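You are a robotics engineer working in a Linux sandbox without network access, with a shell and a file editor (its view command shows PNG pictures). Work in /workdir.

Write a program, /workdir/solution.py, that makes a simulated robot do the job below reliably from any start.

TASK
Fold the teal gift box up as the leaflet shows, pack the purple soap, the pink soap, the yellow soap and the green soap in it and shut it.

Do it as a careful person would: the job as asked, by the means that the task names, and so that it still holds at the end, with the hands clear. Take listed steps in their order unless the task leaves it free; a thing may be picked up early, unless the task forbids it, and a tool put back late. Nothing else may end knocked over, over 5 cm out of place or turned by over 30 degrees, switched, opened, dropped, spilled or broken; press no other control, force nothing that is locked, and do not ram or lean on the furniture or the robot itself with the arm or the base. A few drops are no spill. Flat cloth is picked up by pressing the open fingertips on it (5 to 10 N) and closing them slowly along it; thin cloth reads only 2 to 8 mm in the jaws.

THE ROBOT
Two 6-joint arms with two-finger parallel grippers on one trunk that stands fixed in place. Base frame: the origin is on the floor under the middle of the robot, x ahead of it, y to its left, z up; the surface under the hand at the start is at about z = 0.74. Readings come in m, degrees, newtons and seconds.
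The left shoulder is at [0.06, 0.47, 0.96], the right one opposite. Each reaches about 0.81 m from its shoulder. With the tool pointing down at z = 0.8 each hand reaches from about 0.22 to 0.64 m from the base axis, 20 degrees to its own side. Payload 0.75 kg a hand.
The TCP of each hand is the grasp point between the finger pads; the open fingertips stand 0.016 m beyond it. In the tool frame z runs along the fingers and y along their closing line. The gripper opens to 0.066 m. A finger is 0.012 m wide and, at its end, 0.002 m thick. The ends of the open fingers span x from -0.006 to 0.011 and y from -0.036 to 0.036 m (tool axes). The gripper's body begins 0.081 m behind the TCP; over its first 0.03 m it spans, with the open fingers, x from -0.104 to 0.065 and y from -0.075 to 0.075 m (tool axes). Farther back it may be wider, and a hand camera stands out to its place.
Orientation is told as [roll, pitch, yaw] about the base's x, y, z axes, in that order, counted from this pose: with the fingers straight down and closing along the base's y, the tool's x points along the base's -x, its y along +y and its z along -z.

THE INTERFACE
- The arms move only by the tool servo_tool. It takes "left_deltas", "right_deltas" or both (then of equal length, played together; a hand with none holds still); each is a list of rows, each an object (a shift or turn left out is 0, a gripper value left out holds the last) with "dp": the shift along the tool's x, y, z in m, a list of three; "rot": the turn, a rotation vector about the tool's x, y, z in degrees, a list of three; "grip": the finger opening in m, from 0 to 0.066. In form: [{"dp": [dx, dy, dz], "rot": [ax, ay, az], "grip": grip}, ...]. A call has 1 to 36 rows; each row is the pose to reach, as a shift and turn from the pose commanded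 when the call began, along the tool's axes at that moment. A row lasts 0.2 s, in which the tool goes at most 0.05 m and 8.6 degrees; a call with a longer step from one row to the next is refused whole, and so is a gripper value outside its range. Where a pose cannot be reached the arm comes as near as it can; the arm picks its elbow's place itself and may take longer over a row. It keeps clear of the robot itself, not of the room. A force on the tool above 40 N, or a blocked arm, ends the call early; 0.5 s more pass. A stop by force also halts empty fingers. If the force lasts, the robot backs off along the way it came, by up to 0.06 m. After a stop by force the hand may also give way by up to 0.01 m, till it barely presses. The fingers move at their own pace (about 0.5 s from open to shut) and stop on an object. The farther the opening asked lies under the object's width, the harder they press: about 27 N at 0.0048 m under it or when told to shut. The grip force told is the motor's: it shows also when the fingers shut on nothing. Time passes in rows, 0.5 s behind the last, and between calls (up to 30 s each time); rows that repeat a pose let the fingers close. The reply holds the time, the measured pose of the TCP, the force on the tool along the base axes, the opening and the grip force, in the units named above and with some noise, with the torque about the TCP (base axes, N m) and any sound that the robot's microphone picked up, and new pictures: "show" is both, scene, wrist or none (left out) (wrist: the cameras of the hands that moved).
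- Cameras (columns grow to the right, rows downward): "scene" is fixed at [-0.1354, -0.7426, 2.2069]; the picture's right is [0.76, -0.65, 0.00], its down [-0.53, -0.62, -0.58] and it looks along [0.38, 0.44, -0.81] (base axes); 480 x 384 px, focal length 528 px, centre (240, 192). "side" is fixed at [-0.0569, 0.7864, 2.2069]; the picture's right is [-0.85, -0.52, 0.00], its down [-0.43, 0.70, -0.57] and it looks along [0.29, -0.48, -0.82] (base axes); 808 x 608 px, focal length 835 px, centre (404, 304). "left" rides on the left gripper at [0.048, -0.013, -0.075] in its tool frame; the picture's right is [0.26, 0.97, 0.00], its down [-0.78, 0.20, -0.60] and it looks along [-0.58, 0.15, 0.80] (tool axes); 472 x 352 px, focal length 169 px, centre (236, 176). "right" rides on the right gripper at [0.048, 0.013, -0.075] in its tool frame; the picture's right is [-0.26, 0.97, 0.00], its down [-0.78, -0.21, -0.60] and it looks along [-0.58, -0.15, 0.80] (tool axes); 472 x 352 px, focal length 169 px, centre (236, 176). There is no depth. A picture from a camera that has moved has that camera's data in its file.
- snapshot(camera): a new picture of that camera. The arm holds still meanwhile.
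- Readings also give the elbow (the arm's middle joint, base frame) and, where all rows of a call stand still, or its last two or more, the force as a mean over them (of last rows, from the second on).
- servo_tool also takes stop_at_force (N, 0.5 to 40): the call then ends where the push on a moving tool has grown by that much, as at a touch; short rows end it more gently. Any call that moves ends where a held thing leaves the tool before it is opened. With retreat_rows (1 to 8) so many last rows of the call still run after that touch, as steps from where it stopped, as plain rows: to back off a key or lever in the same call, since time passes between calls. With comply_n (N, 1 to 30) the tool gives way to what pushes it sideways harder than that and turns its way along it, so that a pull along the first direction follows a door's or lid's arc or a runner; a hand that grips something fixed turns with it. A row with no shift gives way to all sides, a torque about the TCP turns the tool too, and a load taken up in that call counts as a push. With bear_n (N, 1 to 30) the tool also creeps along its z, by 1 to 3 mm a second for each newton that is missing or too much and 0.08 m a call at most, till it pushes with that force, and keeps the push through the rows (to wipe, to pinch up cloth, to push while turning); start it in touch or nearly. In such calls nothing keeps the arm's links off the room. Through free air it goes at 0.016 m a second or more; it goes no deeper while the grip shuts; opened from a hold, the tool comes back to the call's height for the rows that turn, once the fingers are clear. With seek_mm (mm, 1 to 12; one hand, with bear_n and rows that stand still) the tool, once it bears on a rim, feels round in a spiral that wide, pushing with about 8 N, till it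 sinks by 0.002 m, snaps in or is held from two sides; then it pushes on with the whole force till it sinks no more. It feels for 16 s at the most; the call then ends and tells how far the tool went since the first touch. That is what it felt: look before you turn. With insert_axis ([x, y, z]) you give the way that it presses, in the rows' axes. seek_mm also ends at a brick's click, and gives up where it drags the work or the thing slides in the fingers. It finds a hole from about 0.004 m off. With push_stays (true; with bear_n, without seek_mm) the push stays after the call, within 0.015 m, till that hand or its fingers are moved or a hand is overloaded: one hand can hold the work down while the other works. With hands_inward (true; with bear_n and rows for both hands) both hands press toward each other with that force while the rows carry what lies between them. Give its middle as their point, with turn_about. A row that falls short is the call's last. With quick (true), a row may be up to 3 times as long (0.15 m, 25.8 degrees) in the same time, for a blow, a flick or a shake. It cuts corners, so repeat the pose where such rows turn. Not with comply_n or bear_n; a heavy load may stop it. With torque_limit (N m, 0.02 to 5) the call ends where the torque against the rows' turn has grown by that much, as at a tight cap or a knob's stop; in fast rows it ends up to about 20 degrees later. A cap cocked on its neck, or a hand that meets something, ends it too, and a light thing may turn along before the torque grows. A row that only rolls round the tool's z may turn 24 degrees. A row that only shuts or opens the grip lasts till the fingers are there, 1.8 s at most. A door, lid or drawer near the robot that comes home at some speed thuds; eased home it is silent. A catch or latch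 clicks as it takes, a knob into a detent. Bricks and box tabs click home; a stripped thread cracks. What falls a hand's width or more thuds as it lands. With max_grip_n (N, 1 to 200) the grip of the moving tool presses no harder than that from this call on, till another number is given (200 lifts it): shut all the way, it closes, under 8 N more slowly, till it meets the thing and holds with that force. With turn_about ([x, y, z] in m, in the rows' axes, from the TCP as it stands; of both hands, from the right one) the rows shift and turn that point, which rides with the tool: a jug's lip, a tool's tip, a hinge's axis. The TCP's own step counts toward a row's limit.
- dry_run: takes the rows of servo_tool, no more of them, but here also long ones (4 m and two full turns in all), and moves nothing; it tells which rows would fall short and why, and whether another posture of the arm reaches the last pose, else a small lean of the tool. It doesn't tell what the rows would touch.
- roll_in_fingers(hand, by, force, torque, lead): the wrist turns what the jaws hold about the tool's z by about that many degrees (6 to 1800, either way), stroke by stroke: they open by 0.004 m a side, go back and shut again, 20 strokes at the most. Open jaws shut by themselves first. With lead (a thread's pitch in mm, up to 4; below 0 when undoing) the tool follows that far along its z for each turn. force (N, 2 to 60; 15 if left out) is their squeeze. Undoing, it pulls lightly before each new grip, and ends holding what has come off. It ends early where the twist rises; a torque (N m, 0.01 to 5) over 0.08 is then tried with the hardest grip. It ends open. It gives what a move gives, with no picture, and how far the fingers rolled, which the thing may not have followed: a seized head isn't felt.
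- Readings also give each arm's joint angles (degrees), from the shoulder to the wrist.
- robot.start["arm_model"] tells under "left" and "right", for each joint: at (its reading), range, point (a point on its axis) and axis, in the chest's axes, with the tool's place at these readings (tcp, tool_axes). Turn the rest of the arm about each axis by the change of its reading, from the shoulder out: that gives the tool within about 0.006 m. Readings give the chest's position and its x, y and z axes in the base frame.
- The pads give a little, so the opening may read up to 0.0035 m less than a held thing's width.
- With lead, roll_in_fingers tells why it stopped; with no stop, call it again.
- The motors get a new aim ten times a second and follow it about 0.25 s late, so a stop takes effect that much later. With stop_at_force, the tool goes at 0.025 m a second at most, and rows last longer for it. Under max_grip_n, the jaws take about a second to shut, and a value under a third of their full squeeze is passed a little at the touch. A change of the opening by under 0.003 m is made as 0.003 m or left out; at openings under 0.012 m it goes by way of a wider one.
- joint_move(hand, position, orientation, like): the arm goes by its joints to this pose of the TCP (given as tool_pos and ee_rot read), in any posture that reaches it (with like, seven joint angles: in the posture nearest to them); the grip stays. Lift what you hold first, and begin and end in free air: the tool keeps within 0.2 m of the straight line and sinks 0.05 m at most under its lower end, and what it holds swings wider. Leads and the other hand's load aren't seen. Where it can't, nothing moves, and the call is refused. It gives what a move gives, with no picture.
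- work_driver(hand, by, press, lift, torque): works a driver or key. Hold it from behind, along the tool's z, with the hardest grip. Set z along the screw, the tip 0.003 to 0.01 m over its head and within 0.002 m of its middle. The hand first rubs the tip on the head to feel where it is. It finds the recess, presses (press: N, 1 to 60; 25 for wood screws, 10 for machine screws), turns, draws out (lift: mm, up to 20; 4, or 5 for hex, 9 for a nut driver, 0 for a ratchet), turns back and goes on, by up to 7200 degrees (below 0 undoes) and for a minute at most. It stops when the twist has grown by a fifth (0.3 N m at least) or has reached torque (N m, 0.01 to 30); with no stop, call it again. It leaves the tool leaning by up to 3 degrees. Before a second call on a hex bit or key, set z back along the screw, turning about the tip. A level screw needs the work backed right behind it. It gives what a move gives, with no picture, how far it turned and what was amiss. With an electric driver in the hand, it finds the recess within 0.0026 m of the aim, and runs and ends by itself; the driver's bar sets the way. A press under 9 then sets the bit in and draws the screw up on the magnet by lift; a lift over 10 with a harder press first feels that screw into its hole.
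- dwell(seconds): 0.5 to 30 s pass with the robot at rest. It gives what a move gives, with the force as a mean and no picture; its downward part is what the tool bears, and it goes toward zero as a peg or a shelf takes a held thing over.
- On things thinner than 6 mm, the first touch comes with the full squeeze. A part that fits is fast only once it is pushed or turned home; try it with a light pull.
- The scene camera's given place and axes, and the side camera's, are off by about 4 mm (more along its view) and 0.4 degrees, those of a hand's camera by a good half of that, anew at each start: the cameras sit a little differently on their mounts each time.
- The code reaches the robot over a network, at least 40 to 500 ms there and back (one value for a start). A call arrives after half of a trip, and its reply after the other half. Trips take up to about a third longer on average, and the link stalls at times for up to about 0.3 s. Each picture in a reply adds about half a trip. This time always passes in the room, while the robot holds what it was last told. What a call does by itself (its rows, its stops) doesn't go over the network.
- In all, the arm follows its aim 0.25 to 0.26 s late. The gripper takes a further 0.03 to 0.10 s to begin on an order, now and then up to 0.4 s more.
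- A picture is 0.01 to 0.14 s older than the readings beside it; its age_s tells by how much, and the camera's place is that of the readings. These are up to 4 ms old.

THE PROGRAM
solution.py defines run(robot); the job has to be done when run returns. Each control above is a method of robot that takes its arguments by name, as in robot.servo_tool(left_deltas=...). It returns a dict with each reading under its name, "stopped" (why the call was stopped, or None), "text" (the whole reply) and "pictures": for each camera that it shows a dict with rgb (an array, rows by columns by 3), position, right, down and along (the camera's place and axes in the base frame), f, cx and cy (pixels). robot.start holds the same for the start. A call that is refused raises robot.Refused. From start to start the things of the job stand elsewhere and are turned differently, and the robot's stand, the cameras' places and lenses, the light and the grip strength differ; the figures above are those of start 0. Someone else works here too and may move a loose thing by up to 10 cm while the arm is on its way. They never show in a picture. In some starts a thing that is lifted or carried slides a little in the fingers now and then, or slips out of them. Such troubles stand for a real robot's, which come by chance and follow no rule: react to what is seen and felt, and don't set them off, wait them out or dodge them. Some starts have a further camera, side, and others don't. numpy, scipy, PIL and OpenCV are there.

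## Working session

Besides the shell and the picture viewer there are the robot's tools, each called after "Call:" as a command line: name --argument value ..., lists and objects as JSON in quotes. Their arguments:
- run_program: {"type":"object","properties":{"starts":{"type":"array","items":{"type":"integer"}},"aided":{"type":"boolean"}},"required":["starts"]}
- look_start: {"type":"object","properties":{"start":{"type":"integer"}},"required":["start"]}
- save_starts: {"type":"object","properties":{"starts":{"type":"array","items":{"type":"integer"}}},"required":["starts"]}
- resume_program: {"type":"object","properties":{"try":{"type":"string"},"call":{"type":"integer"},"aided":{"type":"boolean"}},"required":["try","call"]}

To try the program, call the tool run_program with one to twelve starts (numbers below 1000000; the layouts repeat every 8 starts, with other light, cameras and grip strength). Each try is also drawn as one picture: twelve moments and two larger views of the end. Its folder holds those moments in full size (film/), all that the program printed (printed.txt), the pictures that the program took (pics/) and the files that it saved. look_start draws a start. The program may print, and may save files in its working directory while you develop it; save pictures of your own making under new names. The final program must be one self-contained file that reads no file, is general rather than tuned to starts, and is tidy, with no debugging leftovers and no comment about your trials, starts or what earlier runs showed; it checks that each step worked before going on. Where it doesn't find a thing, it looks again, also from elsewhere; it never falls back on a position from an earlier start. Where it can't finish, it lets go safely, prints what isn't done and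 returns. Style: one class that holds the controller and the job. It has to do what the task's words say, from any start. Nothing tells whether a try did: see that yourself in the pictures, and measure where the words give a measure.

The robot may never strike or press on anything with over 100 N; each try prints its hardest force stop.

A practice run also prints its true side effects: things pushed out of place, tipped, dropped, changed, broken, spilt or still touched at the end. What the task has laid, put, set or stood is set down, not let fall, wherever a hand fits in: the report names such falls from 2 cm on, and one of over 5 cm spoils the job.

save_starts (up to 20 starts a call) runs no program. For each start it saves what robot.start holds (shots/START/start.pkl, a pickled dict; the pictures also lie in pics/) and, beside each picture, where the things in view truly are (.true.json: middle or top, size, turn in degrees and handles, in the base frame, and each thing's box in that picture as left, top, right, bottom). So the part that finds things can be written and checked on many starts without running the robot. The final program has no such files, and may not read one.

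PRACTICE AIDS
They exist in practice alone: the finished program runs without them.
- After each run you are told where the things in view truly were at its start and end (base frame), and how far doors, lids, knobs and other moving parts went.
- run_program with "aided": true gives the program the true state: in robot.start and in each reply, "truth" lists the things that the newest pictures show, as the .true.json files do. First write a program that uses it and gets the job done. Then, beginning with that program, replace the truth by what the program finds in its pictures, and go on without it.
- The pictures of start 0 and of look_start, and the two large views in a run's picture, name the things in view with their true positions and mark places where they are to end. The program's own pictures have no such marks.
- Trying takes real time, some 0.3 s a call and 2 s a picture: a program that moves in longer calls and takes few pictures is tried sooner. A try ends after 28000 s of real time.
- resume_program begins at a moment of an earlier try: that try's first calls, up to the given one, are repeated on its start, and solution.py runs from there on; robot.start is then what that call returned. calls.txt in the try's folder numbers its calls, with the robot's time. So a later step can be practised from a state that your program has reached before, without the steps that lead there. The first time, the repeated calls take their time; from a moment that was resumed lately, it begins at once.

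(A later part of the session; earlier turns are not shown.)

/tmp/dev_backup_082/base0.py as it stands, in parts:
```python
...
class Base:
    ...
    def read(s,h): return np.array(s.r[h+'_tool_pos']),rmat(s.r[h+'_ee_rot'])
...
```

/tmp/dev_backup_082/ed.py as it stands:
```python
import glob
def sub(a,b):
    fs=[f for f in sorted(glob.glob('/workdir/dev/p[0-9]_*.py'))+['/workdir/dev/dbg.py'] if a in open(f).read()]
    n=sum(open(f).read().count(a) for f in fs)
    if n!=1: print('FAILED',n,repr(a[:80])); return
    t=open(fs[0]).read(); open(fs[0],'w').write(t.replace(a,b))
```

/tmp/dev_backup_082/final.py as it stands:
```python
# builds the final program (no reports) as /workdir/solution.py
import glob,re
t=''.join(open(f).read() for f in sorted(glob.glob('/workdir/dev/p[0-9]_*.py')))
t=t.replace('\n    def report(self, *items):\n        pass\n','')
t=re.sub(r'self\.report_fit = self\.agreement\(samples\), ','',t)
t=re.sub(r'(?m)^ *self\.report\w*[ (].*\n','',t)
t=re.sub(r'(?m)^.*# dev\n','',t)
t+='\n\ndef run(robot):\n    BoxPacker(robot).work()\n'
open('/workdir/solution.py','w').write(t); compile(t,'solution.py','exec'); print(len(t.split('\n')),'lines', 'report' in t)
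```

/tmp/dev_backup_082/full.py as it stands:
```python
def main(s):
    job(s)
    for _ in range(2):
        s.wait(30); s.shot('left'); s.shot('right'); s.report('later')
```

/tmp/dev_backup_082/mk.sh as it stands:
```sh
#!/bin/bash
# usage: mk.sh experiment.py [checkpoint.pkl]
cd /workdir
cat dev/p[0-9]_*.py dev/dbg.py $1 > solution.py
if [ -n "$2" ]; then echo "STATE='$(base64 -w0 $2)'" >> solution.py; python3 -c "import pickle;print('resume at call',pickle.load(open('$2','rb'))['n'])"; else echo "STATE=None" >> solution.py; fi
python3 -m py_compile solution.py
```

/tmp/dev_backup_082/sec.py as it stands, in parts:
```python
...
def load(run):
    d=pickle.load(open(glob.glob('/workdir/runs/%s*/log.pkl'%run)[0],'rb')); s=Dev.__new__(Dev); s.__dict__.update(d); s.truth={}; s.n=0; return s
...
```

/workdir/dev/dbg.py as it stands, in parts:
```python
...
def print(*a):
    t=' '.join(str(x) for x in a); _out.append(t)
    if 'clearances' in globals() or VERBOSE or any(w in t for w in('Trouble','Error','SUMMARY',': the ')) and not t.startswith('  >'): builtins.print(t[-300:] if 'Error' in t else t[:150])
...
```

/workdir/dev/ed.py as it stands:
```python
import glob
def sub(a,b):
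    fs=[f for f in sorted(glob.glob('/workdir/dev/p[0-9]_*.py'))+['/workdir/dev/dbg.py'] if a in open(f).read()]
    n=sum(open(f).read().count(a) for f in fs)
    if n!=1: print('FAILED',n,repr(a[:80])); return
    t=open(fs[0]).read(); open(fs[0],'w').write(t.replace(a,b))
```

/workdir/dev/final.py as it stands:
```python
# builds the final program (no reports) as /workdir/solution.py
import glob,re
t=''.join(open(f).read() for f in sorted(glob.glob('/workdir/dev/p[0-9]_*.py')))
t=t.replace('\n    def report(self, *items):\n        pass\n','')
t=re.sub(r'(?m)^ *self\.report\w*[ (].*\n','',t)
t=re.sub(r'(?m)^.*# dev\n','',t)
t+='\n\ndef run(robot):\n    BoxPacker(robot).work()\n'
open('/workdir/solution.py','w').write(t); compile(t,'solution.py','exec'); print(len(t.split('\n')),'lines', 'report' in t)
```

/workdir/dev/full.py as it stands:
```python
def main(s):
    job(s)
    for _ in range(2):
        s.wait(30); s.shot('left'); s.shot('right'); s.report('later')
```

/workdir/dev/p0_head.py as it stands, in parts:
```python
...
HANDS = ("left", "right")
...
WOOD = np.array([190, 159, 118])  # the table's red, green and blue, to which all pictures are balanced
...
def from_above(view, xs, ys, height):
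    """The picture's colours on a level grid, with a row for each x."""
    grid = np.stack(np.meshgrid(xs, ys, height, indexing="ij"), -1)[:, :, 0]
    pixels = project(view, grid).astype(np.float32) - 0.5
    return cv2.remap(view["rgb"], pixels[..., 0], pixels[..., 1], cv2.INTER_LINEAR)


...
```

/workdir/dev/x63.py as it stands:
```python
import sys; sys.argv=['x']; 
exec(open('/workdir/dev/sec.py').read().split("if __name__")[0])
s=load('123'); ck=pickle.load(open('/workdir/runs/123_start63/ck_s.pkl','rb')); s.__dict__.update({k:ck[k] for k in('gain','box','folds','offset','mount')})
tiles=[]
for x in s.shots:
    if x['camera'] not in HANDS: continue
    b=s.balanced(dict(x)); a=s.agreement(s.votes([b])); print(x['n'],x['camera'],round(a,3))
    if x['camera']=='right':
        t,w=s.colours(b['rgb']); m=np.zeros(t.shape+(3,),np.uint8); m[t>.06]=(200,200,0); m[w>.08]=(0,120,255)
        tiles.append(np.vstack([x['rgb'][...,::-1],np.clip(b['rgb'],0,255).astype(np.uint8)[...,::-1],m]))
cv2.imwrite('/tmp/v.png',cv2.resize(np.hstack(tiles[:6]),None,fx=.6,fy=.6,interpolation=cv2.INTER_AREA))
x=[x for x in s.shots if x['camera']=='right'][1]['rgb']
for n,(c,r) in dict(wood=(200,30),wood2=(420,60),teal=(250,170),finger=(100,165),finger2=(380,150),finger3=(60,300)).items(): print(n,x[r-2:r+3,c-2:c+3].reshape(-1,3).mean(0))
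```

```bash
cd /workdir; cat dev/expo.py; cat > dev/expo2.py <<'E'
import sys,json,os
exec(open('/workdir/dev/sec.py').read().split("if __name__")[0])
def pic(d,c):
    f='%s/pics/000_%s'%(d,c)
    if not os.path.exists(f+'.png'): return None
    j=json.load(open(f+'.json')); return j,cv2.imread(f+'.png')[...,::-1].copy()
if __name__=='__main__':
    print(pic('shots/2000','left')[0])
E
python3 dev/expo2.py
```

```text
import glob,re
exec(open('/workdir/solution.py').read())
fs={}
for f in sorted(glob.glob('/workdir/runs/0[789]*/pics/000_left.png')): 
    k=int(re.search(r'start(\d+)',f).group(1))
    if 'resum' not in f and k not in fs: fs[k]=f
for f in glob.glob('/workdir/shots/*/pics/000_left.png'): fs[int(f.split('/')[3])]=f
R=[]
for k,f in sorted(fs.items()):
    for h in HANDS:
        im=cv2.imread(f.replace('left',h))[...,::-1]; t,w=BoxPacker.colours(im); W=np.median(im[w>.08],0); T=np.median(im[t>.06],0)
        g=im.astype(np.float32).mean(2); patch=g[300:345,5:50]; noise=(patch-cv2.blur(patch,(3,3))).std()
        R.append((k,h[0],W,T,np.median(patch),noise))
def show(r): print(r[0],r[1],'wood',r[2].astype(int),'teal',r[3].astype(int),'finger',int(r[4]),'noise %.1f'%r[5])
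print(len(R),'pct green',np.percentile([r[2][1] for r in R],[0,2,5,10,25,50,75,90,95,98,100]))
for key,name in((lambda r:r[2][1],'bright'),(lambda r:r[3][1]/r[3][2],'teal g/b'),(lambda r:r[2][2]/r[2][1],'wood b/g'),(lambda r:r[2][0]/r[2][1],'wood r/g'),(lambda r:r[5],'noise')):
    S=sorted(R,key=key); print(name); n=7 if name=='bright' else 3; [show(r) for r in S[:n]+S[-n:]]
[show(r) for r in R if r[0] in(42,44,39)]
{'position': [0.2663, 0.1489, 1.1468], 'right': [-0.2528, 0.9675, 0.0131], 'down': [0.7814, 0.1962, 0.5924], 'along': [0.5705, 0.1599, -0.8056], 'f': 
```

Call:
save_starts --starts '[2020,2021,2022,2023,2024,2025,2026,2027,2028,2029,2030,2031,2032,2033,2034,2035,2036,2037,2038,2039]'

```text
shots/2020: start.pkl, pics/000_scene.true.json, pics/000_right.true.json, pics/000_left.true.json, pics/000_side.true.json
shots/2021: start.pkl, pics/000_scene.true.json, pics/000_right.true.json, pics/000_left.true.json, pics/000_side.true.json
shots/2022: start.pkl, pics/000_scene.true.json, pics/000_right.true.json, pics/000_left.true.json, pics/000_side.true.json
shots/2023: start.pkl, pics/000_scene.true.json, pics/000_right.true.json, pics/000_left.true.json, pics/000_side.true.json
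shots/2024: start.pkl, pics/000_scene.true.json, pics/000_right.true.json, pics/000_left.true.json, pics/000_side.true.json
shots/2025: start.pkl, pics/000_scene.true.json, pics/000_right.true.json, pics/000_left.true.json, pics/000_side.true.json
shots/2026: start.pkl, pics/000_scene.true.json, pics/000_right.true.json, pics/000_left.true.json, pics/000_side.true.json
shots/2027: start.pkl, pics/000_scene.true.json, pics/000_right.true.json, pics/000_left.true.json, pics/000_side.true.json
shots/2028: start.pkl, pics/000_scene.true.json, pics/000_right.true.json, pics/000_left.true.json, pics/000_side.true.json
shots/2029: start.pkl, pics/000_scene.true.json, pics/000_right.true.json, pics/000_left.true.json, pics/000_side.true.json
shots/2030: start.pkl, pics/000_scene.true.json, pics/000_right.true.json, pics/000_left.true.json, pics/000_side.true.json
shots/2031: start.pkl, pics/000_scene.true.json, pics/000_right.true.json, pics/000_left.true.json, pics/000_side.true.json
shots/2032: start.pkl, pics/000_scene.true.json, pics/000_right.true.json, pics/000_left.true.json, pics/000_side.true.json
shots/2033: start.pkl, pics/000_scene.true.json, pics/000_right.true.json, pics/000_left.true.json, pics/000_side.true.json
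shots/2034: start.pkl, pics/000_scene.true.json, pics/000_right.true.json, pics/000_left.true.json, pics/000_side.true.json
shots/2035: start.pkl, pics/000_scene.true.json, pics/000_right.true.json, pics/000_left.true.json, pics/000_side.true.json
shots/2036: start.pkl, pics/000_scene.true.json, pics/000_right.true.json, pics/000_left.true.json, pics/000_side.true.json
shots/2037: start.pkl, pics/000_scene.true.json, pics/000_right.true.json, pics/000_left.true.json, pics/000_side.true.json
shots/2038: start.pkl, pics/000_scene.true.json, pics/000_right.true.json, pics/000_left.true.json, pics/000_side.true.json
shots/2039: start.pkl, pics/000_scene.true.json, pics/000_right.true.json, pics/000_left.true.json, pics/000_side.true.json
```

Call:
save_starts --starts '[2040,2041,2042,2043,2044,2045,2046,2047,2048,2049,2050,2051,2052,2053,2054,2055,2056,2057,2058,2059]'

```text
shots/2040: start.pkl, pics/000_scene.true.json, pics/000_right.true.json, pics/000_left.true.json, pics/000_side.true.json
shots/2041: start.pkl, pics/000_scene.true.json, pics/000_right.true.json, pics/000_left.true.json, pics/000_side.true.json
shots/2042: start.pkl, pics/000_scene.true.json, pics/000_right.true.json, pics/000_left.true.json, pics/000_side.true.json
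shots/2043: start.pkl, pics/000_scene.true.json, pics/000_right.true.json, pics/000_left.true.json, pics/000_side.true.json
shots/2044: start.pkl, pics/000_scene.true.json, pics/000_right.true.json, pics/000_left.true.json, pics/000_side.true.json
shots/2045: start.pkl, pics/000_scene.true.json, pics/000_right.true.json, pics/000_left.true.json, pics/000_side.true.json
shots/2046: start.pkl, pics/000_scene.true.json, pics/000_right.true.json, pics/000_left.true.json, pics/000_side.true.json
shots/2047: start.pkl, pics/000_scene.true.json, pics/000_right.true.json, pics/000_left.true.json, pics/000_side.true.json
shots/2048: start.pkl, pics/000_scene.true.json, pics/000_right.true.json, pics/000_left.true.json, pics/000_side.true.json
shots/2049: start.pkl, pics/000_scene.true.json, pics/000_right.true.json, pics/000_left.true.json, pics/000_side.true.json
shots/2050: start.pkl, pics/000_scene.true.json, pics/000_right.true.json, pics/000_left.true.json, pics/000_side.true.json
shots/2051: start.pkl, pics/000_scene.true.json, pics/000_right.true.json, pics/000_left.true.json, pics/000_side.true.json
shots/2052: start.pkl, pics/000_scene.true.json, pics/000_right.true.json, pics/000_left.true.json, pics/000_side.true.json
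shots/2053: start.pkl, pics/000_scene.true.json, pics/000_right.true.json, pics/000_left.true.json, pics/000_side.true.json
shots/2054: start.pkl, pics/000_scene.true.json, pics/000_right.true.json, pics/000_left.true.json, pics/000_side.true.json
shots/2055: start.pkl, pics/000_scene.true.json, pics/000_right.true.json, pics/000_left.true.json, pics/000_side.true.json
shots/2056: start.pkl, pics/000_scene.true.json, pics/000_right.true.json, pics/000_left.true.json, pics/000_side.true.json
shots/2057: start.pkl, pics/000_scene.true.json, pics/000_right.true.json, pics/000_left.true.json, pics/000_side.true.json
shots/2058: start.pkl, pics/000_scene.true.json, pics/000_right.true.json, pics/000_left.true.json, pics/000_side.true.json
shots/2059: start.pkl, pics/000_scene.true.json, pics/000_right.true.json, pics/000_left.true.json, pics/000_side.true.json
```

Call:
save_starts --starts '[2060,2061,2062,2063,2064,2065,2066,2067,2068,2069,2070,2071,2072,2073,2074,2075,2076,2077,2078,2079]'

```text
shots/2060: start.pkl, pics/000_scene.true.json, pics/000_right.true.json, pics/000_left.true.json, pics/000_side.true.json
shots/2061: start.pkl, pics/000_scene.true.json, pics/000_right.true.json, pics/000_left.true.json, pics/000_side.true.json
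shots/2062: start.pkl, pics/000_scene.true.json, pics/000_right.true.json, pics/000_left.true.json, pics/000_side.true.json
shots/2063: start.pkl, pics/000_scene.true.json, pics/000_right.true.json, pics/000_left.true.json, pics/000_side.true.json
shots/2064: start.pkl, pics/000_scene.true.json, pics/000_right.true.json, pics/000_left.true.json, pics/000_side.true.json
shots/2065: start.pkl, pics/000_scene.true.json, pics/000_right.true.json, pics/000_left.true.json, pics/000_side.true.json
shots/2066: start.pkl, pics/000_scene.true.json, pics/000_right.true.json, pics/000_left.true.json, pics/000_side.true.json
shots/2067: start.pkl, pics/000_scene.true.json, pics/000_right.true.json, pics/000_left.true.json, pics/000_side.true.json
shots/2068: start.pkl, pics/000_scene.true.json, pics/000_right.true.json, pics/000_left.true.json, pics/000_side.true.json
shots/2069: start.pkl, pics/000_scene.true.json, pics/000_right.true.json, pics/000_left.true.json, pics/000_side.true.json
shots/2070: start.pkl, pics/000_scene.true.json, pics/000_right.true.json, pics/000_left.true.json, pics/000_side.true.json
shots/2071: start.pkl, pics/000_scene.true.json, pics/000_right.true.json, pics/000_left.true.json, pics/000_side.true.json
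shots/2072: start.pkl, pics/000_scene.true.json, pics/000_right.true.json, pics/000_left.true.json, pics/000_side.true.json
shots/2073: start.pkl, pics/000_scene.true.json, pics/000_right.true.json, pics/000_left.true.json, pics/000_side.true.json
shots/2074: start.pkl, pics/000_scene.true.json, pics/000_right.true.json, pics/000_left.true.json, pics/000_side.true.json
shots/2075: start.pkl, pics/000_scene.true.json, pics/000_right.true.json, pics/000_left.true.json, pics/000_side.true.json
shots/2076: start.pkl, pics/000_scene.true.json, pics/000_right.true.json, pics/000_left.true.json, pics/000_side.true.json
shots/2077: start.pkl, pics/000_scene.true.json, pics/000_right.true.json, pics/000_left.true.json, pics/000_side.true.json
shots/2078: start.pkl, pics/000_scene.true.json, pics/000_right.true.json, pics/000_left.true.json, pics/000_side.true.json
shots/2079: start.pkl, pics/000_scene.true.json, pics/000_right.true.json, pics/000_left.true.json, pics/000_side.true.json
```

Call:
save_starts --starts '[2080,2081,2082,2083,2084,2085,2086,2087,2088,2089,2090,2091,2092,2093,2094,2095,2096,2097,2098,2099]'

```text
shots/2080: start.pkl, pics/000_scene.true.json, pics/000_right.true.json, pics/000_left.true.json, pics/000_side.true.json
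shots/2081: start.pkl, pics/000_scene.true.json, pics/000_right.true.json, pics/000_left.true.json, pics/000_side.true.json
shots/2082: start.pkl, pics/000_scene.true.json, pics/000_right.true.json, pics/000_left.true.json, pics/000_side.true.json
shots/2083: start.pkl, pics/000_scene.true.json, pics/000_right.true.json, pics/000_left.true.json, pics/000_side.true.json
shots/2084: start.pkl, pics/000_scene.true.json, pics/000_right.true.json, pics/000_left.true.json, pics/000_side.true.json
shots/2085: start.pkl, pics/000_scene.true.json, pics/000_right.true.json, pics/000_left.true.json, pics/000_side.true.json
shots/2086: start.pkl, pics/000_scene.true.json, pics/000_right.true.json, pics/000_left.true.json, pics/000_side.true.json
shots/2087: start.pkl, pics/000_scene.true.json, pics/000_right.true.json, pics/000_left.true.json, pics/000_side.true.json
shots/2088: start.pkl, pics/000_scene.true.json, pics/000_right.true.json, pics/000_left.true.json, pics/000_side.true.json
shots/2089: start.pkl, pics/000_scene.true.json, pics/000_right.true.json, pics/000_left.true.json, pics/000_side.true.json
shots/2090: start.pkl, pics/000_scene.true.json, pics/000_right.true.json, pics/000_left.true.json, pics/000_side.true.json
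shots/2091: start.pkl, pics/000_scene.true.json, pics/000_right.true.json, pics/000_left.true.json, pics/000_side.true.json
shots/2092: start.pkl, pics/000_scene.true.json, pics/000_right.true.json, pics/000_left.true.json, pics/000_side.true.json
shots/2093: start.pkl, pics/000_scene.true.json, pics/000_right.true.json, pics/000_left.true.json, pics/000_side.true.json
shots/2094: start.pkl, pics/000_scene.true.json, pics/000_right.true.json, pics/000_left.true.json, pics/000_side.true.json
shots/2095: start.pkl, pics/000_scene.true.json, pics/000_right.true.json, pics/000_left.true.json, pics/000_side.true.json
shots/2096: start.pkl, pics/000_scene.true.json, pics/000_right.true.json, pics/000_left.true.json, pics/000_side.true.json
shots/2097: start.pkl, pics/000_scene.true.json, pics/000_right.true.json, pics/000_left.true.json, pics/000_side.true.json
shots/2098: start.pkl, pics/000_scene.true.json, pics/000_right.true.json, pics/000_left.true.json, pics/000_side.true.json
shots/2099: start.pkl, pics/000_scene.true.json, pics/000_right.true.json, pics/000_left.true.json, pics/000_side.true.json
```

Call:
save_starts --starts '[2100,2101,2102,2103,2104,2105,2106,2107,2108,2109,2110,2111,2112,2113,2114,2115,2116,2117,2118,2119]'

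```text
shots/2100: start.pkl, pics/000_scene.true.json, pics/000_right.true.json, pics/000_left.true.json, pics/000_side.true.json
shots/2101: start.pkl, pics/000_scene.true.json, pics/000_right.true.json, pics/000_left.true.json, pics/000_side.true.json
shots/2102: start.pkl, pics/000_scene.true.json, pics/000_right.true.json, pics/000_left.true.json, pics/000_side.true.json
shots/2103: start.pkl, pics/000_scene.true.json, pics/000_right.true.json, pics/000_left.true.json, pics/000_side.true.json
shots/2104: start.pkl, pics/000_scene.true.json, pics/000_right.true.json, pics/000_left.true.json, pics/000_side.true.json
shots/2105: start.pkl, pics/000_scene.true.json, pics/000_right.true.json, pics/000_left.true.json, pics/000_side.true.json
shots/2106: start.pkl, pics/000_scene.true.json, pics/000_right.true.json, pics/000_left.true.json, pics/000_side.true.json
shots/2107: start.pkl, pics/000_scene.true.json, pics/000_right.true.json, pics/000_left.true.json, pics/000_side.true.json
shots/2108: start.pkl, pics/000_scene.true.json, pics/000_right.true.json, pics/000_left.true.json, pics/000_side.true.json
shots/2109: start.pkl, pics/000_scene.true.json, pics/000_right.true.json, pics/000_left.true.json, pics/000_side.true.json
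shots/2110: start.pkl, pics/000_scene.true.json, pics/000_right.true.json, pics/000_left.true.json, pics/000_side.true.json
shots/2111: start.pkl, pics/000_scene.true.json, pics/000_right.true.json, pics/000_left.true.json, pics/000_side.true.json
shots/2112: start.pkl, pics/000_scene.true.json, pics/000_right.true.json, pics/000_left.true.json, pics/000_side.true.json
shots/2113: start.pkl, pics/000_scene.true.json, pics/000_right.true.json, pics/000_left.true.json, pics/000_side.true.json
shots/2114: start.pkl, pics/000_scene.true.json, pics/000_right.true.json, pics/000_left.true.json, pics/000_side.true.json
shots/2115: start.pkl, pics/000_scene.true.json, pics/000_right.true.json, pics/000_left.true.json, pics/000_side.true.json
shots/2116: start.pkl, pics/000_scene.true.json, pics/000_right.true.json, pics/000_left.true.json, pics/000_side.true.json
shots/2117: start.pkl, pics/000_scene.true.json, pics/000_right.true.json, pics/000_left.true.json, pics/000_side.true.json
shots/2118: start.pkl, pics/000_scene.true.json, pics/000_right.true.json, pics/000_left.true.json, pics/000_side.true.json
shots/2119: start.pkl, pics/000_scene.true.json, pics/000_right.true.json, pics/000_left.true.json, pics/000_side.true.json
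```

```bash
cd /workdir; cat > dev/expo2.py <<'E'
import sys,json,os,re
exec(open('/workdir/dev/sec.py').read().split("if __name__")[0])
def pic(d,c):
    f='%s/pics/000_%s'%(d,c)
    if not os.path.exists(f+'.png'): return None
    j=json.load(open(f+'.json'))
    return dict(camera=c,rgb=cv2.imread(f+'.png')[...,::-1].copy(),f=j['f'],centre=np.array([j['cx'],j['cy']],float),position=np.array(j['position']),axes=np.array([j['right'],j['down'],j['along']]))
def starts():
    fs={}
    for f in sorted(glob.glob('/workdir/runs/*_start*/pics/000_left.png')):
        k=int(re.search(r'start(\d+)',f).group(1)); d=f.split('/pics')[0]
        if k not in fs and int(d.split('/')[-1][:3])>=85 and os.path.exists(d+'/pics/000_scene.png') and 'resum' not in d: fs[k]=d
    for f in glob.glob('/workdir/shots/*/pics/000_left.png'): fs[int(f.split('/')[3])]=f.split('/pics')[0]
    return fs
if __name__=='__main__':
    R=[]
    for k,d in sorted(starts().items()):
        for c in ('left','right','scene','side'):
            x=pic(d,c)
            if x is None: continue
            im=x['rgb']; T=from_above(x,np.arange(0.3,0.6,0.004),np.arange(-0.45,0.45,0.004),.74).reshape(-1,3).astype(float)
            t=T[(T[:,1]>T[:,0]*1.25+10)&(T[:,2]>T[:,0]*1.25+10)]; w=T[(T[:,0]>70)&(T[:,0]>=T[:,1]-2)&((T[:,0]>T[:,2]*1.15)|(T[:,1]>245))]
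            F=np.median(im[300:345,5:50].reshape(-1,3),0)
            R.append((k,c,np.median(w,0),np.median(t,0) if len(t)>50 else np.zeros(3),F,(w>248).mean(0)))
    pickle.dump(R,open('/tmp/R.pkl','wb'))
    def show(r): print(r[0],r[1],'wood',r[2].astype(int),'teal',r[3].astype(int),'finger',r[4].astype(int),'clipped',r[5].round(2))
    for cams in (HANDS,('scene','side')):
        S=sorted([r for r in R if r[1] in cams],key=lambda r:r[2][2]+r[2][1]); print(len(S),np.percentile([r[2][2] for r in S],[0,1,5,25,50,75,95,99,100]))
        [show(r) for r in S[:4]+S[-12 if cams==HANDS else -5:]]
E
python3 dev/expo2.py
```

```text
556 [nan nan nan nan nan nan nan nan nan]
31 right wood [133 108  78] teal [49 89 87] finger [26 24 22] clipped [0. 0. 0.]
2049 left wood [148 113  76] teal [57 96 87] finger [37 31 25] clipped [0. 0. 0.]
1059 right wood [143 111  79] teal [54 94 91] finger [27 24 21] clipped [0. 0. 0.]
60 right wood [140 114  84] teal [52 94 95] finger [29 27 25] clipped [0. 0. 0.]
1036 left wood [226 195 147] teal [ 93 171 171] finger [56 53 48] clipped [0.06 0.02 0.01]
71 left wood [235 197 146] teal [ 93 165 161] finger [63 58 51] clipped [0.21 0.01 0.  ]
2117 left wood [234 196 147] teal [ 97 171 171] finger [65 60 54] clipped [0.11 0.01 0.  ]
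1057 left wood [232 198 150] teal [ 90 162 162] finger [60 56 51] clipped [0.11 0.01 0.01]
2076 left wood [252 201 150] teal [107 180 179] finger [76 68 61] clipped [0.58 0.03 0.01]
1002 right wood [240 204 152] teal [ 99 175 174] finger [55 54 52] clipped [0.32 0.02 0.01]
1008 left wood [211 200 160] teal [ 90 176 187] finger [54 56 54] clipped [0. 0. 0.]
2083 left wood [249 207 153] teal [104 183 180] finger [75 68 60] clipped [0.52 0.01 0.01]
10 left wood [245 206 155] teal [104 182 179] finger [72 65 57] clipped [0.42 0.01 0.01]
73 left wood [250 210 160] teal [105 185 186] finger [67 62 57] clipped [0.53 0.01 0.01]
42 right wood [254 222 169] teal [110 194 199] finger [60 60 59] clipped [0.77 0.06 0.01]
63 right wood [254 254 216] teal [149 250 252] finger [92 87 82] clipped [0.73 0.7  0.09]
556 [ 79.    86.55  93.   103.   111.   121.25 140.25 162.45 179.  ]
1004 scene wood [137 111  79] teal [51 92 89] finger [59 59 59] clipped [0. 0. 0.]
2059 side wood [145 118  85] teal [ 55 100  99] finger [42 42 42] clipped [0. 0. 0.]
1061 scene wood [148 118  87] teal [56 99 96] finger [54 52 50] clipped [0. 0. 0.]
2108 scene wood [144 121  88] teal [ 54 100  99] finger [59 60 59] clipped [0. 0. 0.]
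2026 scene wood [254 221 162] teal [108 190 185] finger [121 121 121] clipped [0.8  0.05 0.01]
2065 scene wood [254 221 163] teal [108 187 186] finger [115 114 118] clipped [0.83 0.02 0.01]
74 scene wood [254 225 172] teal [109 192 197] finger [253 212 159] clipped [0.79 0.13 0.01]
1028 side wood [255 238 168] teal [123 211 200] finger [124 121 116] clipped [0.87 0.32 0.02]
50 side wood [253 229 179] teal [108 197 198] finger [124 129 132] clipped [0.77 0.08 0.01]
numpy/_core/fromnumeric.py:3860: RuntimeWarning: Mean of empty slice.
  return _methods._mean(a, axis=axis, dtype=dtype,
numpy/_core/_methods.py:136: RuntimeWarning: invalid value encountered in divide
  ret = um.true_divide(
/workdir/dev/expo2.py:24: RuntimeWarning: Mean of empty slice.
  R.append((k,c,np.median(w,0),np.median(t,0) if len(t)>50 else np.zeros(3),F,(w>248).mean(0)))
```

```bash
cd /workdir/dev; python3 - <<'E'
from ed import sub
sub('''        Overexposed red is restored as wood would have it."""''','''        Overexposed red is restored as wood would have it; with green overexposed too, the cast cannot be told."""''')
sub('''                self.gain[camera] = WOOD / np.median(wood, 0)
''','''                usual = np.median(wood, 0)
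                self.gain[camera] = WOOD / usual if usual[1] < 245 else WOOD[2] / usual[2]
''')
E
cd ..; sed -i "s/^tiles=\[\]/tiles=[]; s.gain={}; s.box0=s.box/" dev/x63.py; python3 dev/x63.py; dev/mk.sh dev/full.py
```

```text
4 left 0.886
5 right 0.937
6 left 0.969
6 right 0.979
7 left 0.976
7 right 0.981
8 left 0.976
8 right 0.983
9 left 0.987
9 right 0.987
10 left 0.948
10 right 0.978
11 left 0.956
11 right 0.982
13 left 0.891
14 right 0.935
wood [254.32 253.08 194.6 ]
wood2 [148.24 139.68 133.72]
teal [144.24 241.64 245.36]
finger [254.48 254.76 230.88]
finger2 [105.96  97.    87.08]
finger3 [99.92 92.72 87.96]
```

View /tmp/v.png

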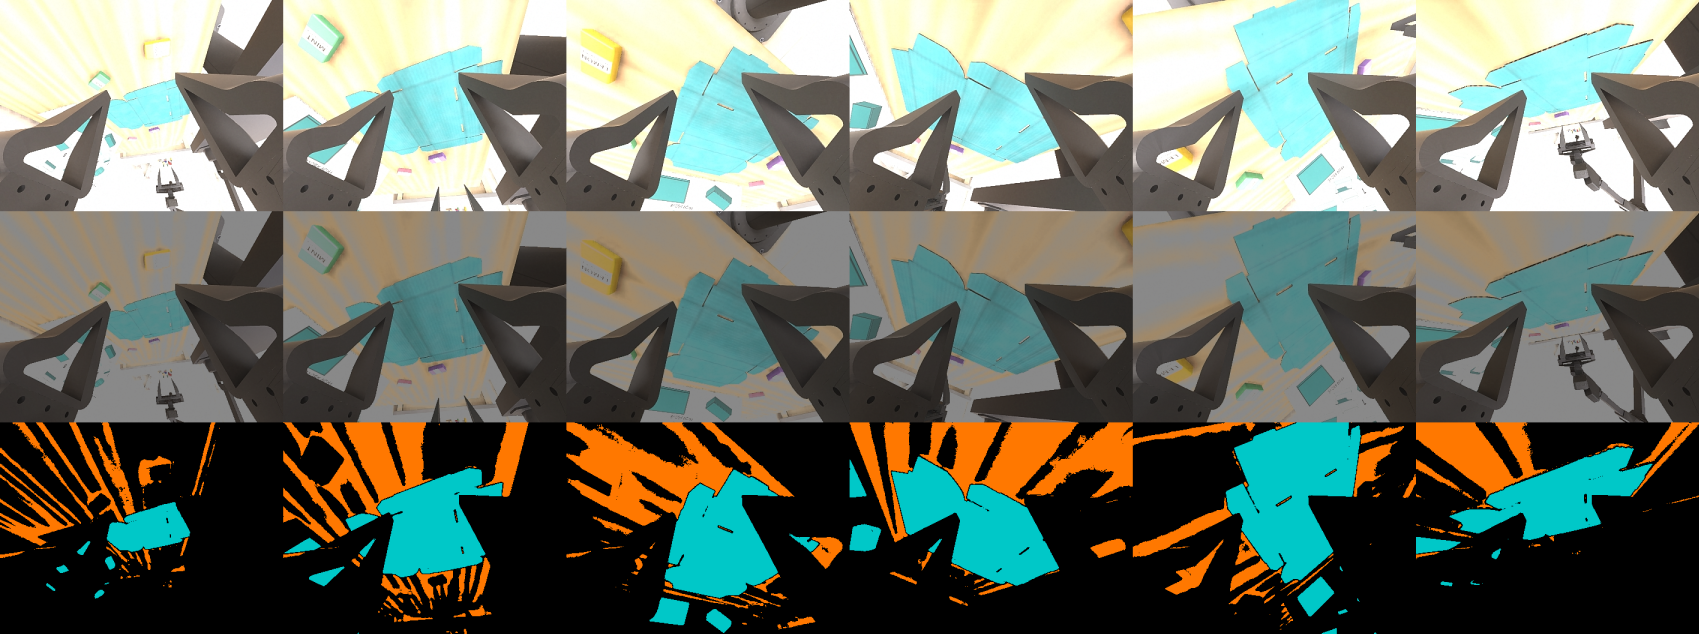

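Call:
run_program --starts '[63,2049]' --aided true

```text
start 63: the program ran to its end; ended at 1160 s after 547 calls; force stops 0; side effects: none; picture: runs/130_start63/film.png
truly, at the start (base frame, m): teal gift box middle [0.402, -0.002, 0.741], turned -84.0 degrees; purple soap middle [0.443, 0.202, 0.749], turned -75.0 degrees; teal gift box inside top [0.404, -0.002, 0.743], turned -84.0 degrees; pink soap middle [0.613, 0.293, 0.749], turned -123.0 degrees; yellow soap middle [0.379, -0.273, 0.749], turned -95.0 degrees; green soap middle [0.563, -0.224, 0.749], turned -65.0 degrees; teal gift box right front ear middle [0.335, -0.142, 0.741], turned to 0.0 degrees (shut 90.0, open 0.0); teal gift box right side middle [0.416, -0.133, 0.741], turned to 0.0 degrees (shut 90.0, open 0.0); teal gift box left front ear middle [0.307, 0.121, 0.741], turned to 0.0 degrees (shut 90.0, open 0.0); teal gift box front wall middle [0.323, -0.01, 0.741], turned to -0.0 degrees (shut 90.0, open 0.0); teal gift box wall top middle [0.299, -0.013, 0.741], turned to -0.0 degrees (shut 90.0, open 0.0); teal gift box inner wall middle [0.276, -0.015, 0.741], turned to -0.0 degrees (shut 90.0, open 0.0); teal gift box left side middle [0.388, 0.13, 0.741], turned to 0.0 degrees (shut 90.0, open 0.0); teal gift box right back ear middle [0.494, -0.125, 0.741], turned to 0.0 degrees (shut 90.0, open 0.0); teal gift box left back ear middle [0.467, 0.137, 0.741], turned to 0.0 degrees (shut 90.0, open 0.0); teal gift box back wall middle [0.481, 0.006, 0.741], turned to -0.0 degrees (shut 90.0, open 0.0)
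truly, at the end (base frame, m): teal gift box middle [0.368, 0.053, 0.741], turned -176.0 degrees; purple soap middle [0.392, 0.048, 0.752], turned -176.0 degrees; teal gift box inside top [0.368, 0.051, 0.743], turned -176.0 degrees; pink soap middle [0.441, 0.056, 0.752], turned -175.0 degrees; yellow soap middle [0.342, 0.054, 0.752], turned -176.0 degrees; green soap middle [0.294, 0.044, 0.752], turned -176.0 degrees; teal gift box wall top middle [0.364, 0.109, 0.783], turned to 82.3 degrees (shut 90.0, open 0.0); teal gift box front wall middle [0.364, 0.112, 0.762], turned to 89.3 degrees (shut 90.0, open 0.0); teal gift box inner wall middle [0.365, 0.105, 0.763], turned to 96.6 degrees (shut 90.0, open 0.0); teal gift box lid flap middle [0.365, 0.101, 0.765], turned to 85.9 degrees (shut 90.0, open 0.0); teal gift box lid middle [0.368, 0.046, 0.782], turned to 93.5 degrees (shut 90.0, open 0.0); teal gift box left lid wing middle [0.473, 0.055, 0.767], turned to 99.6 degrees (shut 90.0, open 0.0); teal gift box left side middle [0.48, 0.06, 0.762], turned to 89.3 degrees (shut 90.0, open 0.0); teal gift box back wall middle [0.372, -0.007, 0.762], turned to 87.0 degrees (shut 90.0, open 0.0); teal gift box right lid wing middle [0.263, 0.041, 0.767], turned to 96.1 degrees (shut 90.0, open 0.0); teal gift box right side middle [0.256, 0.046, 0.762], turned to 89.3 degrees (shut 90.0, open 0.0)
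truly, parts that move: teal gift box right front ear turns from 90 (shut) to 0 (open) degrees: 0 at the start, 0 to 144.2 on the way, 89.5 at the end; teal gift box right side turns from 90 (shut) to 0 (open) degrees: 0 at the start, 0 to 128.7 on the way, 89.3 at the end; teal gift box left front ear turns from 90 (shut) to 0 (open) degrees: 0 at the start, 0 to 141.6 on the way, 89.5 at the end; teal gift box front wall turns from 90 (shut) to 0 (open) degrees: -0 at the start, -6.6 to 92.5 on the way, 89.3 at the end; teal gift box wall top turns from 90 (shut) to 0 (open) degrees: -0 at the start, -3.2 to 94.6 on the way, 82.3 at the end; teal gift box inner wall turns from 90 (shut) to 0 (open) degrees: -0 at the start, -6.2 to 123.3 on the way, 96.6 at the end; teal gift box left side turns from 90 (shut) to 0 (open) degrees: 0 at the start, 0 to 131.5 on the way, 89.3 at the end; teal gift box right back ear turns from 90 (shut) to 0 (open) degrees: 0 at the start, 0 to 144.8 on the way, 90 at the end
SUMMARY done 9 calls 547 back=87 front=89 inner=97 lbe=90 lfe=90 ls=89 lw=100 lid=94 rbe=90 rfe=90 rs=89 rw=96 top=82 tuck=86

start 2049: the program ran to its end; ended at 1207 s after 527 calls; force stops 0; side effects: none; picture: runs/130_start2049/film.png
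truly, at the start (base frame, m): teal gift box middle [0.38, 0.002, 0.741], turned -94.0 degrees; purple soap middle [0.305, 0.281, 0.749], turned -85.0 degrees; teal gift box inside top [0.382, 0.002, 0.743], turned -94.0 degrees; pink soap middle [0.574, 0.206, 0.749], turned -94.0 degrees; yellow soap middle [0.306, -0.218, 0.749], turned -99.0 degrees; green soap middle [0.549, -0.213, 0.749], turned -49.0 degrees; teal gift box right front ear middle [0.29, -0.124, 0.741], turned to 0.0 degrees (shut 90.0, open 0.0); teal gift box right side middle [0.371, -0.13, 0.741], turned to 0.0 degrees (shut 90.0, open 0.0); teal gift box left front ear middle [0.309, 0.139, 0.741], turned to 0.0 degrees (shut 90.0, open 0.0); teal gift box left side middle [0.39, 0.133, 0.741], turned to 0.0 degrees (shut 90.0, open 0.0); teal gift box right back ear middle [0.45, -0.136, 0.741], turned to 0.0 degrees (shut 90.0, open 0.0); teal gift box front wall middle [0.301, 0.007, 0.741], turned to -0.0 degrees (shut 90.0, open 0.0); teal gift box wall top middle [0.277, 0.009, 0.741], turned to -0.0 degrees (shut 90.0, open 0.0); teal gift box inner wall middle [0.254, 0.011, 0.741], turned to -0.0 degrees (shut 90.0, open 0.0); teal gift box left back ear middle [0.469, 0.127, 0.741], turned to 0.0 degrees (shut 90.0, open 0.0); teal gift box back wall middle [0.46, -0.004, 0.741], turned to -0.0 degrees (shut 90.0, open 0.0)
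truly, at the end (base frame, m): teal gift box middle [0.365, 0.037, 0.741], turned -180.0 degrees; purple soap middle [0.392, 0.03, 0.752], turned 180.0 degrees; teal gift box inside top [0.365, 0.035, 0.743], turned -180.0 degrees; pink soap middle [0.438, 0.034, 0.752], turned -179.0 degrees; yellow soap middle [0.343, 0.041, 0.752], turned -180.0 degrees; green soap middle [0.292, 0.035, 0.752], turned 180.0 degrees; teal gift box wall top middle [0.365, 0.093, 0.783], turned to 82.4 degrees (shut 90.0, open 0.0); teal gift box front wall middle [0.365, 0.096, 0.762], turned to 89.3 degrees (shut 90.0, open 0.0); teal gift box inner wall middle [0.365, 0.089, 0.763], turned to 96.5 degrees (shut 90.0, open 0.0); teal gift box lid flap middle [0.365, 0.084, 0.76], turned to 83.6 degrees (shut 90.0, open 0.0); teal gift box left front ear middle [0.451, 0.093, 0.762], turned to 89.5 degrees (shut 90.0, open 0.0); teal gift box lid middle [0.365, 0.03, 0.78], turned to 95.9 degrees (shut 90.0, open 0.0); teal gift box right front ear middle [0.279, 0.093, 0.762], turned to 89.5 degrees (shut 90.0, open 0.0); teal gift box left lid wing middle [0.471, 0.031, 0.765], turned to 95.8 degrees (shut 90.0, open 0.0); teal gift box left side middle [0.477, 0.037, 0.762], turned to 89.8 degrees (shut 90.0, open 0.0); teal gift box back wall middle [0.365, -0.023, 0.762], turned to 87.2 degrees (shut 90.0, open 0.0)
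truly, parts that move: teal gift box right front ear turns from 90 (shut) to 0 (open) degrees: 0 at the start, -0.1 to 142.2 on the way, 89.5 at the end; teal gift box right side turns from 90 (shut) to 0 (open) degrees: 0 at the start, -0.1 to 133 on the way, 88.6 at the end; teal gift box left front ear turns from 90 (shut) to 0 (open) degrees: 0 at the start, -0.6 to 142.4 on the way, 89.5 at the end; teal gift box left side turns from 90 (shut) to 0 (open) degrees: 0 at the start, 0 to 131.1 on the way, 89.8 at the end; teal gift box right back ear turns from 90 (shut) to 0 (open) degrees: 0 at the start, 0 to 143.4 on the way, 90.6 at the end; teal gift box front wall turns from 90 (shut) to 0 (open) degrees: -0 at the start, -3.1 to 92.5 on the way, 89.3 at the end; teal gift box wall top turns from 90 (shut) to 0 (open) degrees: -0 at the start, -3 to 94 on the way, 82.4 at the end; teal gift box inner wall turns from 90 (shut) to 0 (open) degrees: -0 at the start, -6.1 to 121.7 on the way, 96.5 at the end
SUMMARY done 9 calls 527 back=87 front=89 inner=96 lbe=90 lfe=90 ls=90 lw=96 lid=96 rbe=91 rfe=90 rs=89 rw=97 top=82 tuck=84
```

```bash
cd /workdir; cat dev/o.sh; grep -E "^[0-9]+ (purple|pink|yellow|green)|tdelta|edge|: " runs/130_start63/out.txt | grep -v "^  >" | head -60; grep -oE "err \[[^]]*\]" runs/130_start63/out.txt | python3 -c "
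import sys,numpy as np
E=np.array([[float(v) for v in l[5:-2].split()] for l in sys.stdin]); print(np.abs(E).mean(0),np.abs(E).max(0))"
```

```text
#!/bin/bash
# last run's log without the noise
d=$(ls -d /workdir/runs/${1:-}* | tail -1); echo $d; cut -c1-${2:-170} $d/out.txt | grep -v "every row\|purple\|green\|pink\|yellow" | sed -e 's/| (\[0[^|]*|/|/'
11 edge 0.24235679207303776
tdelta [-0.0051 -0.0042  0.0019 -0.3966] true edge 0.247447327731717
14 purple 0.46 [ 0.444   0.1855  0.7419 15.    ] err [  6 -12   0]
14 pink 0.67 [  0.612    0.283    0.7419 -33.    ] err [ 4 -6  0]
14 yellow 0.53 [ 0.371  -0.2885  0.7419 -4.5   ] err [ -3 -11   0]
14 green 0.37 [ 0.5575 -0.2225  0.7419 24.    ] err [ 0  6 -1]
16 purple 0.61 [ 0.443   0.197   0.7419 16.5   ] err [ 5 -1  2]
26 green 0.17 [ 0.5575 -0.2225  0.7419 24.    ] 
29 green 0.20 [ 0.5575 -0.2225  0.7419 24.    ] 
34 green 0.50 [ 0.559  -0.2285  0.7419 24.    ] err [ 1  0 -1]
44 green 0.32 [ 0.553  -0.243   0.7419  0.    ] err [1 4 0]
74 purple 0.28 [0.427 0.253 0.742 7.5  ] err [0 4 8]
74 pink 0.15 [  0.611    0.284    0.7419 -32.25  ] 
74 green 0.19 [ 0.553  -0.243   0.7419  0.    ] 
91 purple 0.27 [ 0.4268  0.2555  0.742  13.5   ] err [ 0  7 14]
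91 pink 0.21 [  0.611    0.284    0.7419 -32.25  ] 
91 green 0.21 [ 0.553  -0.243   0.7419  0.    ] 
107 purple 0.27 [  0.424   0.245   0.742 -73.5  ] err [ -3  -4 -74]
107 pink 0.30 [  0.595   0.275   0.742 -57.   ] err [-13 -14 -24]
107 green 0.23 [ 0.553  -0.243   0.7419  0.    ] 
123 purple 0.28 [0.431 0.253 0.742 0.   ] err [4 4 0]
123 pink 0.18 [  0.595   0.275   0.742 -57.   ] 
123 green 0.22 [ 0.553  -0.243   0.7419  0.    ] 
151 purple 0.28 [ 0.428   0.261   0.7419 -5.625 ] err [ 1 12 -6]
151 pink 0.32 [  0.6025   0.278    0.7419 -78.    ] err [ -5 -11 -45]
151 green 0.19 [ 0.553  -0.243   0.7419  0.    ] 
169 purple 0.28 [0.431  0.257  0.7419 0.    ] err [4 8 0]
169 pink 0.29 [  0.595    0.255    0.7419 -27.    ] err [-13 -34   6]
169 green 0.17 [ 0.553  -0.243   0.7419  0.    ] 
190 purple 0.28 [0.4258 0.261  0.7418 2.25  ] err [-1 12  2]
190 pink 0.22 [  0.595    0.255    0.7419 -27.    ] 
190 green 0.22 [ 0.553  -0.243   0.7419  0.    ] 
246 purple 0.27 [0.4303 0.2635 0.7417 0.    ] err [ 3 15  0]
246 pink 0.22 [  0.595    0.255    0.7419 -27.    ] 
246 green 0.17 [ 0.553  -0.243   0.7419  0.    ] 
276 purple 0.31 [ 0.432   0.255   0.7416 -3.    ] err [ 5  6 -3]
276 pink 0.07 [  0.595    0.255    0.7419 -27.    ] 
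276 green 0.21 [ 0.553  -0.243   0.7419  0.    ] 
302 purple 0.24 [ 0.432   0.255   0.7416 -3.    ] 
302 pink 0.24 [  0.595    0.255    0.7419 -27.    ] 
302 green 0.20 [ 0.553  -0.243   0.7419  0.    ] 
328 purple 0.19 [ 0.432   0.255   0.7416 -3.    ] 
328 pink 0.27 [  0.6053   0.291    0.7415 -57.    ] err [ -3   2 -24]
328 green 0.23 [ 0.553  -0.243   0.7419  0.    ] 
352 purple 0.00 [ 0.432   0.255   0.7416 -3.    ] 
352 pink 0.00 [  0.6053   0.291    0.7415 -57.    ] 
352 yellow 0.00 [ 0.3725 -0.283   0.7415 -2.25  ] 
352 green 0.00 [ 0.553  -0.243   0.7419  0.    ] 
367 green 0.30 [ 0.5545 -0.242   0.7416  1.5   ] err [3 5 2]
370 purple 0.61 [0.431  0.2488 0.7416 1.5   ] err [4 0 2]
387 purple 0.58 [ 0.351   0.021   0.7416 -6.    ] err [-1 -3 -5]
390 green 0.18 [ 0.5545 -0.242   0.7416  1.5   ] 
393 green 0.01 [ 0.5545 -0.242   0.7416  1.5   ] 
397 filled {0.0245: 'purple'}
399 pink 0.69 [  0.6115   0.283    0.7416 -33.    ] err [ 4 -6  0]
416 purple 0.47 [ 0.351   0.0245  0.7416 -3.    ] err [ 0  1 -3]
416 pink 0.46 [0.349  0.069  0.7416 0.    ] err [ 1 -4 -1]
419 green 0.38 [ 0.5525 -0.243   0.7416  0.    ] err [1 4 0]
420 filled {0.073: 'pink', 0.0245: 'purple'}
422 yellow 0.62 [ 0.3725 -0.277   0.7416 -5.25  ] err [-1  0  0]
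[1.86576577 3.11621622 4.7       ] [13. 34. 74.]
```

```bash
cd /workdir; python3 dev/final.py; awk 'length>120' solution.py; cp solution.py dev/final_131.py; diff dev/final_122.py solution.py; python3 - <<'E'
import cv2
im=cv2.imread('start0/pics/000_side.png'); print(im.shape)
cv2.imwrite('/tmp/v.png',cv2.resize(cv2.rotate(im[100:560,520:],cv2.ROTATE_90_COUNTERCLOCKWISE),None,fx=2.4,fy=2.8,interpolation=cv2.INTER_CUBIC))
E
```

```text
1622 lines False
620c620
<         Overexposed red is restored as wood would have it."""
---
>         Overexposed red is restored as wood would have it; with green overexposed too, the cast cannot be told."""
629c629,630
<                 self.gain[camera] = WOOD / np.median(wood, 0)
---
>                 usual = np.median(wood, 0)
>                 self.gain[camera] = WOOD / usual if usual[1] < 245 else WOOD[2] / usual[2]
(608, 808, 3)
```

View /tmp/v.png

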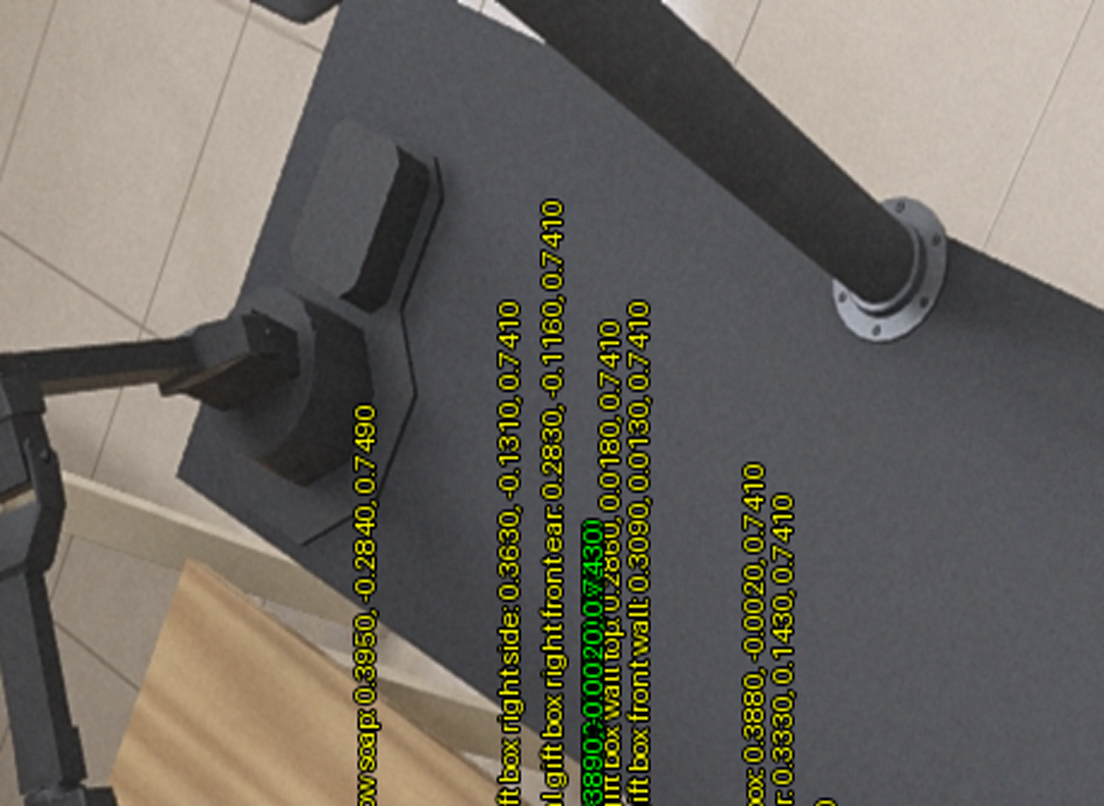

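```bash
cd /workdir; cmp solution.py dev/final_131.py
```

```text
(no output)
```

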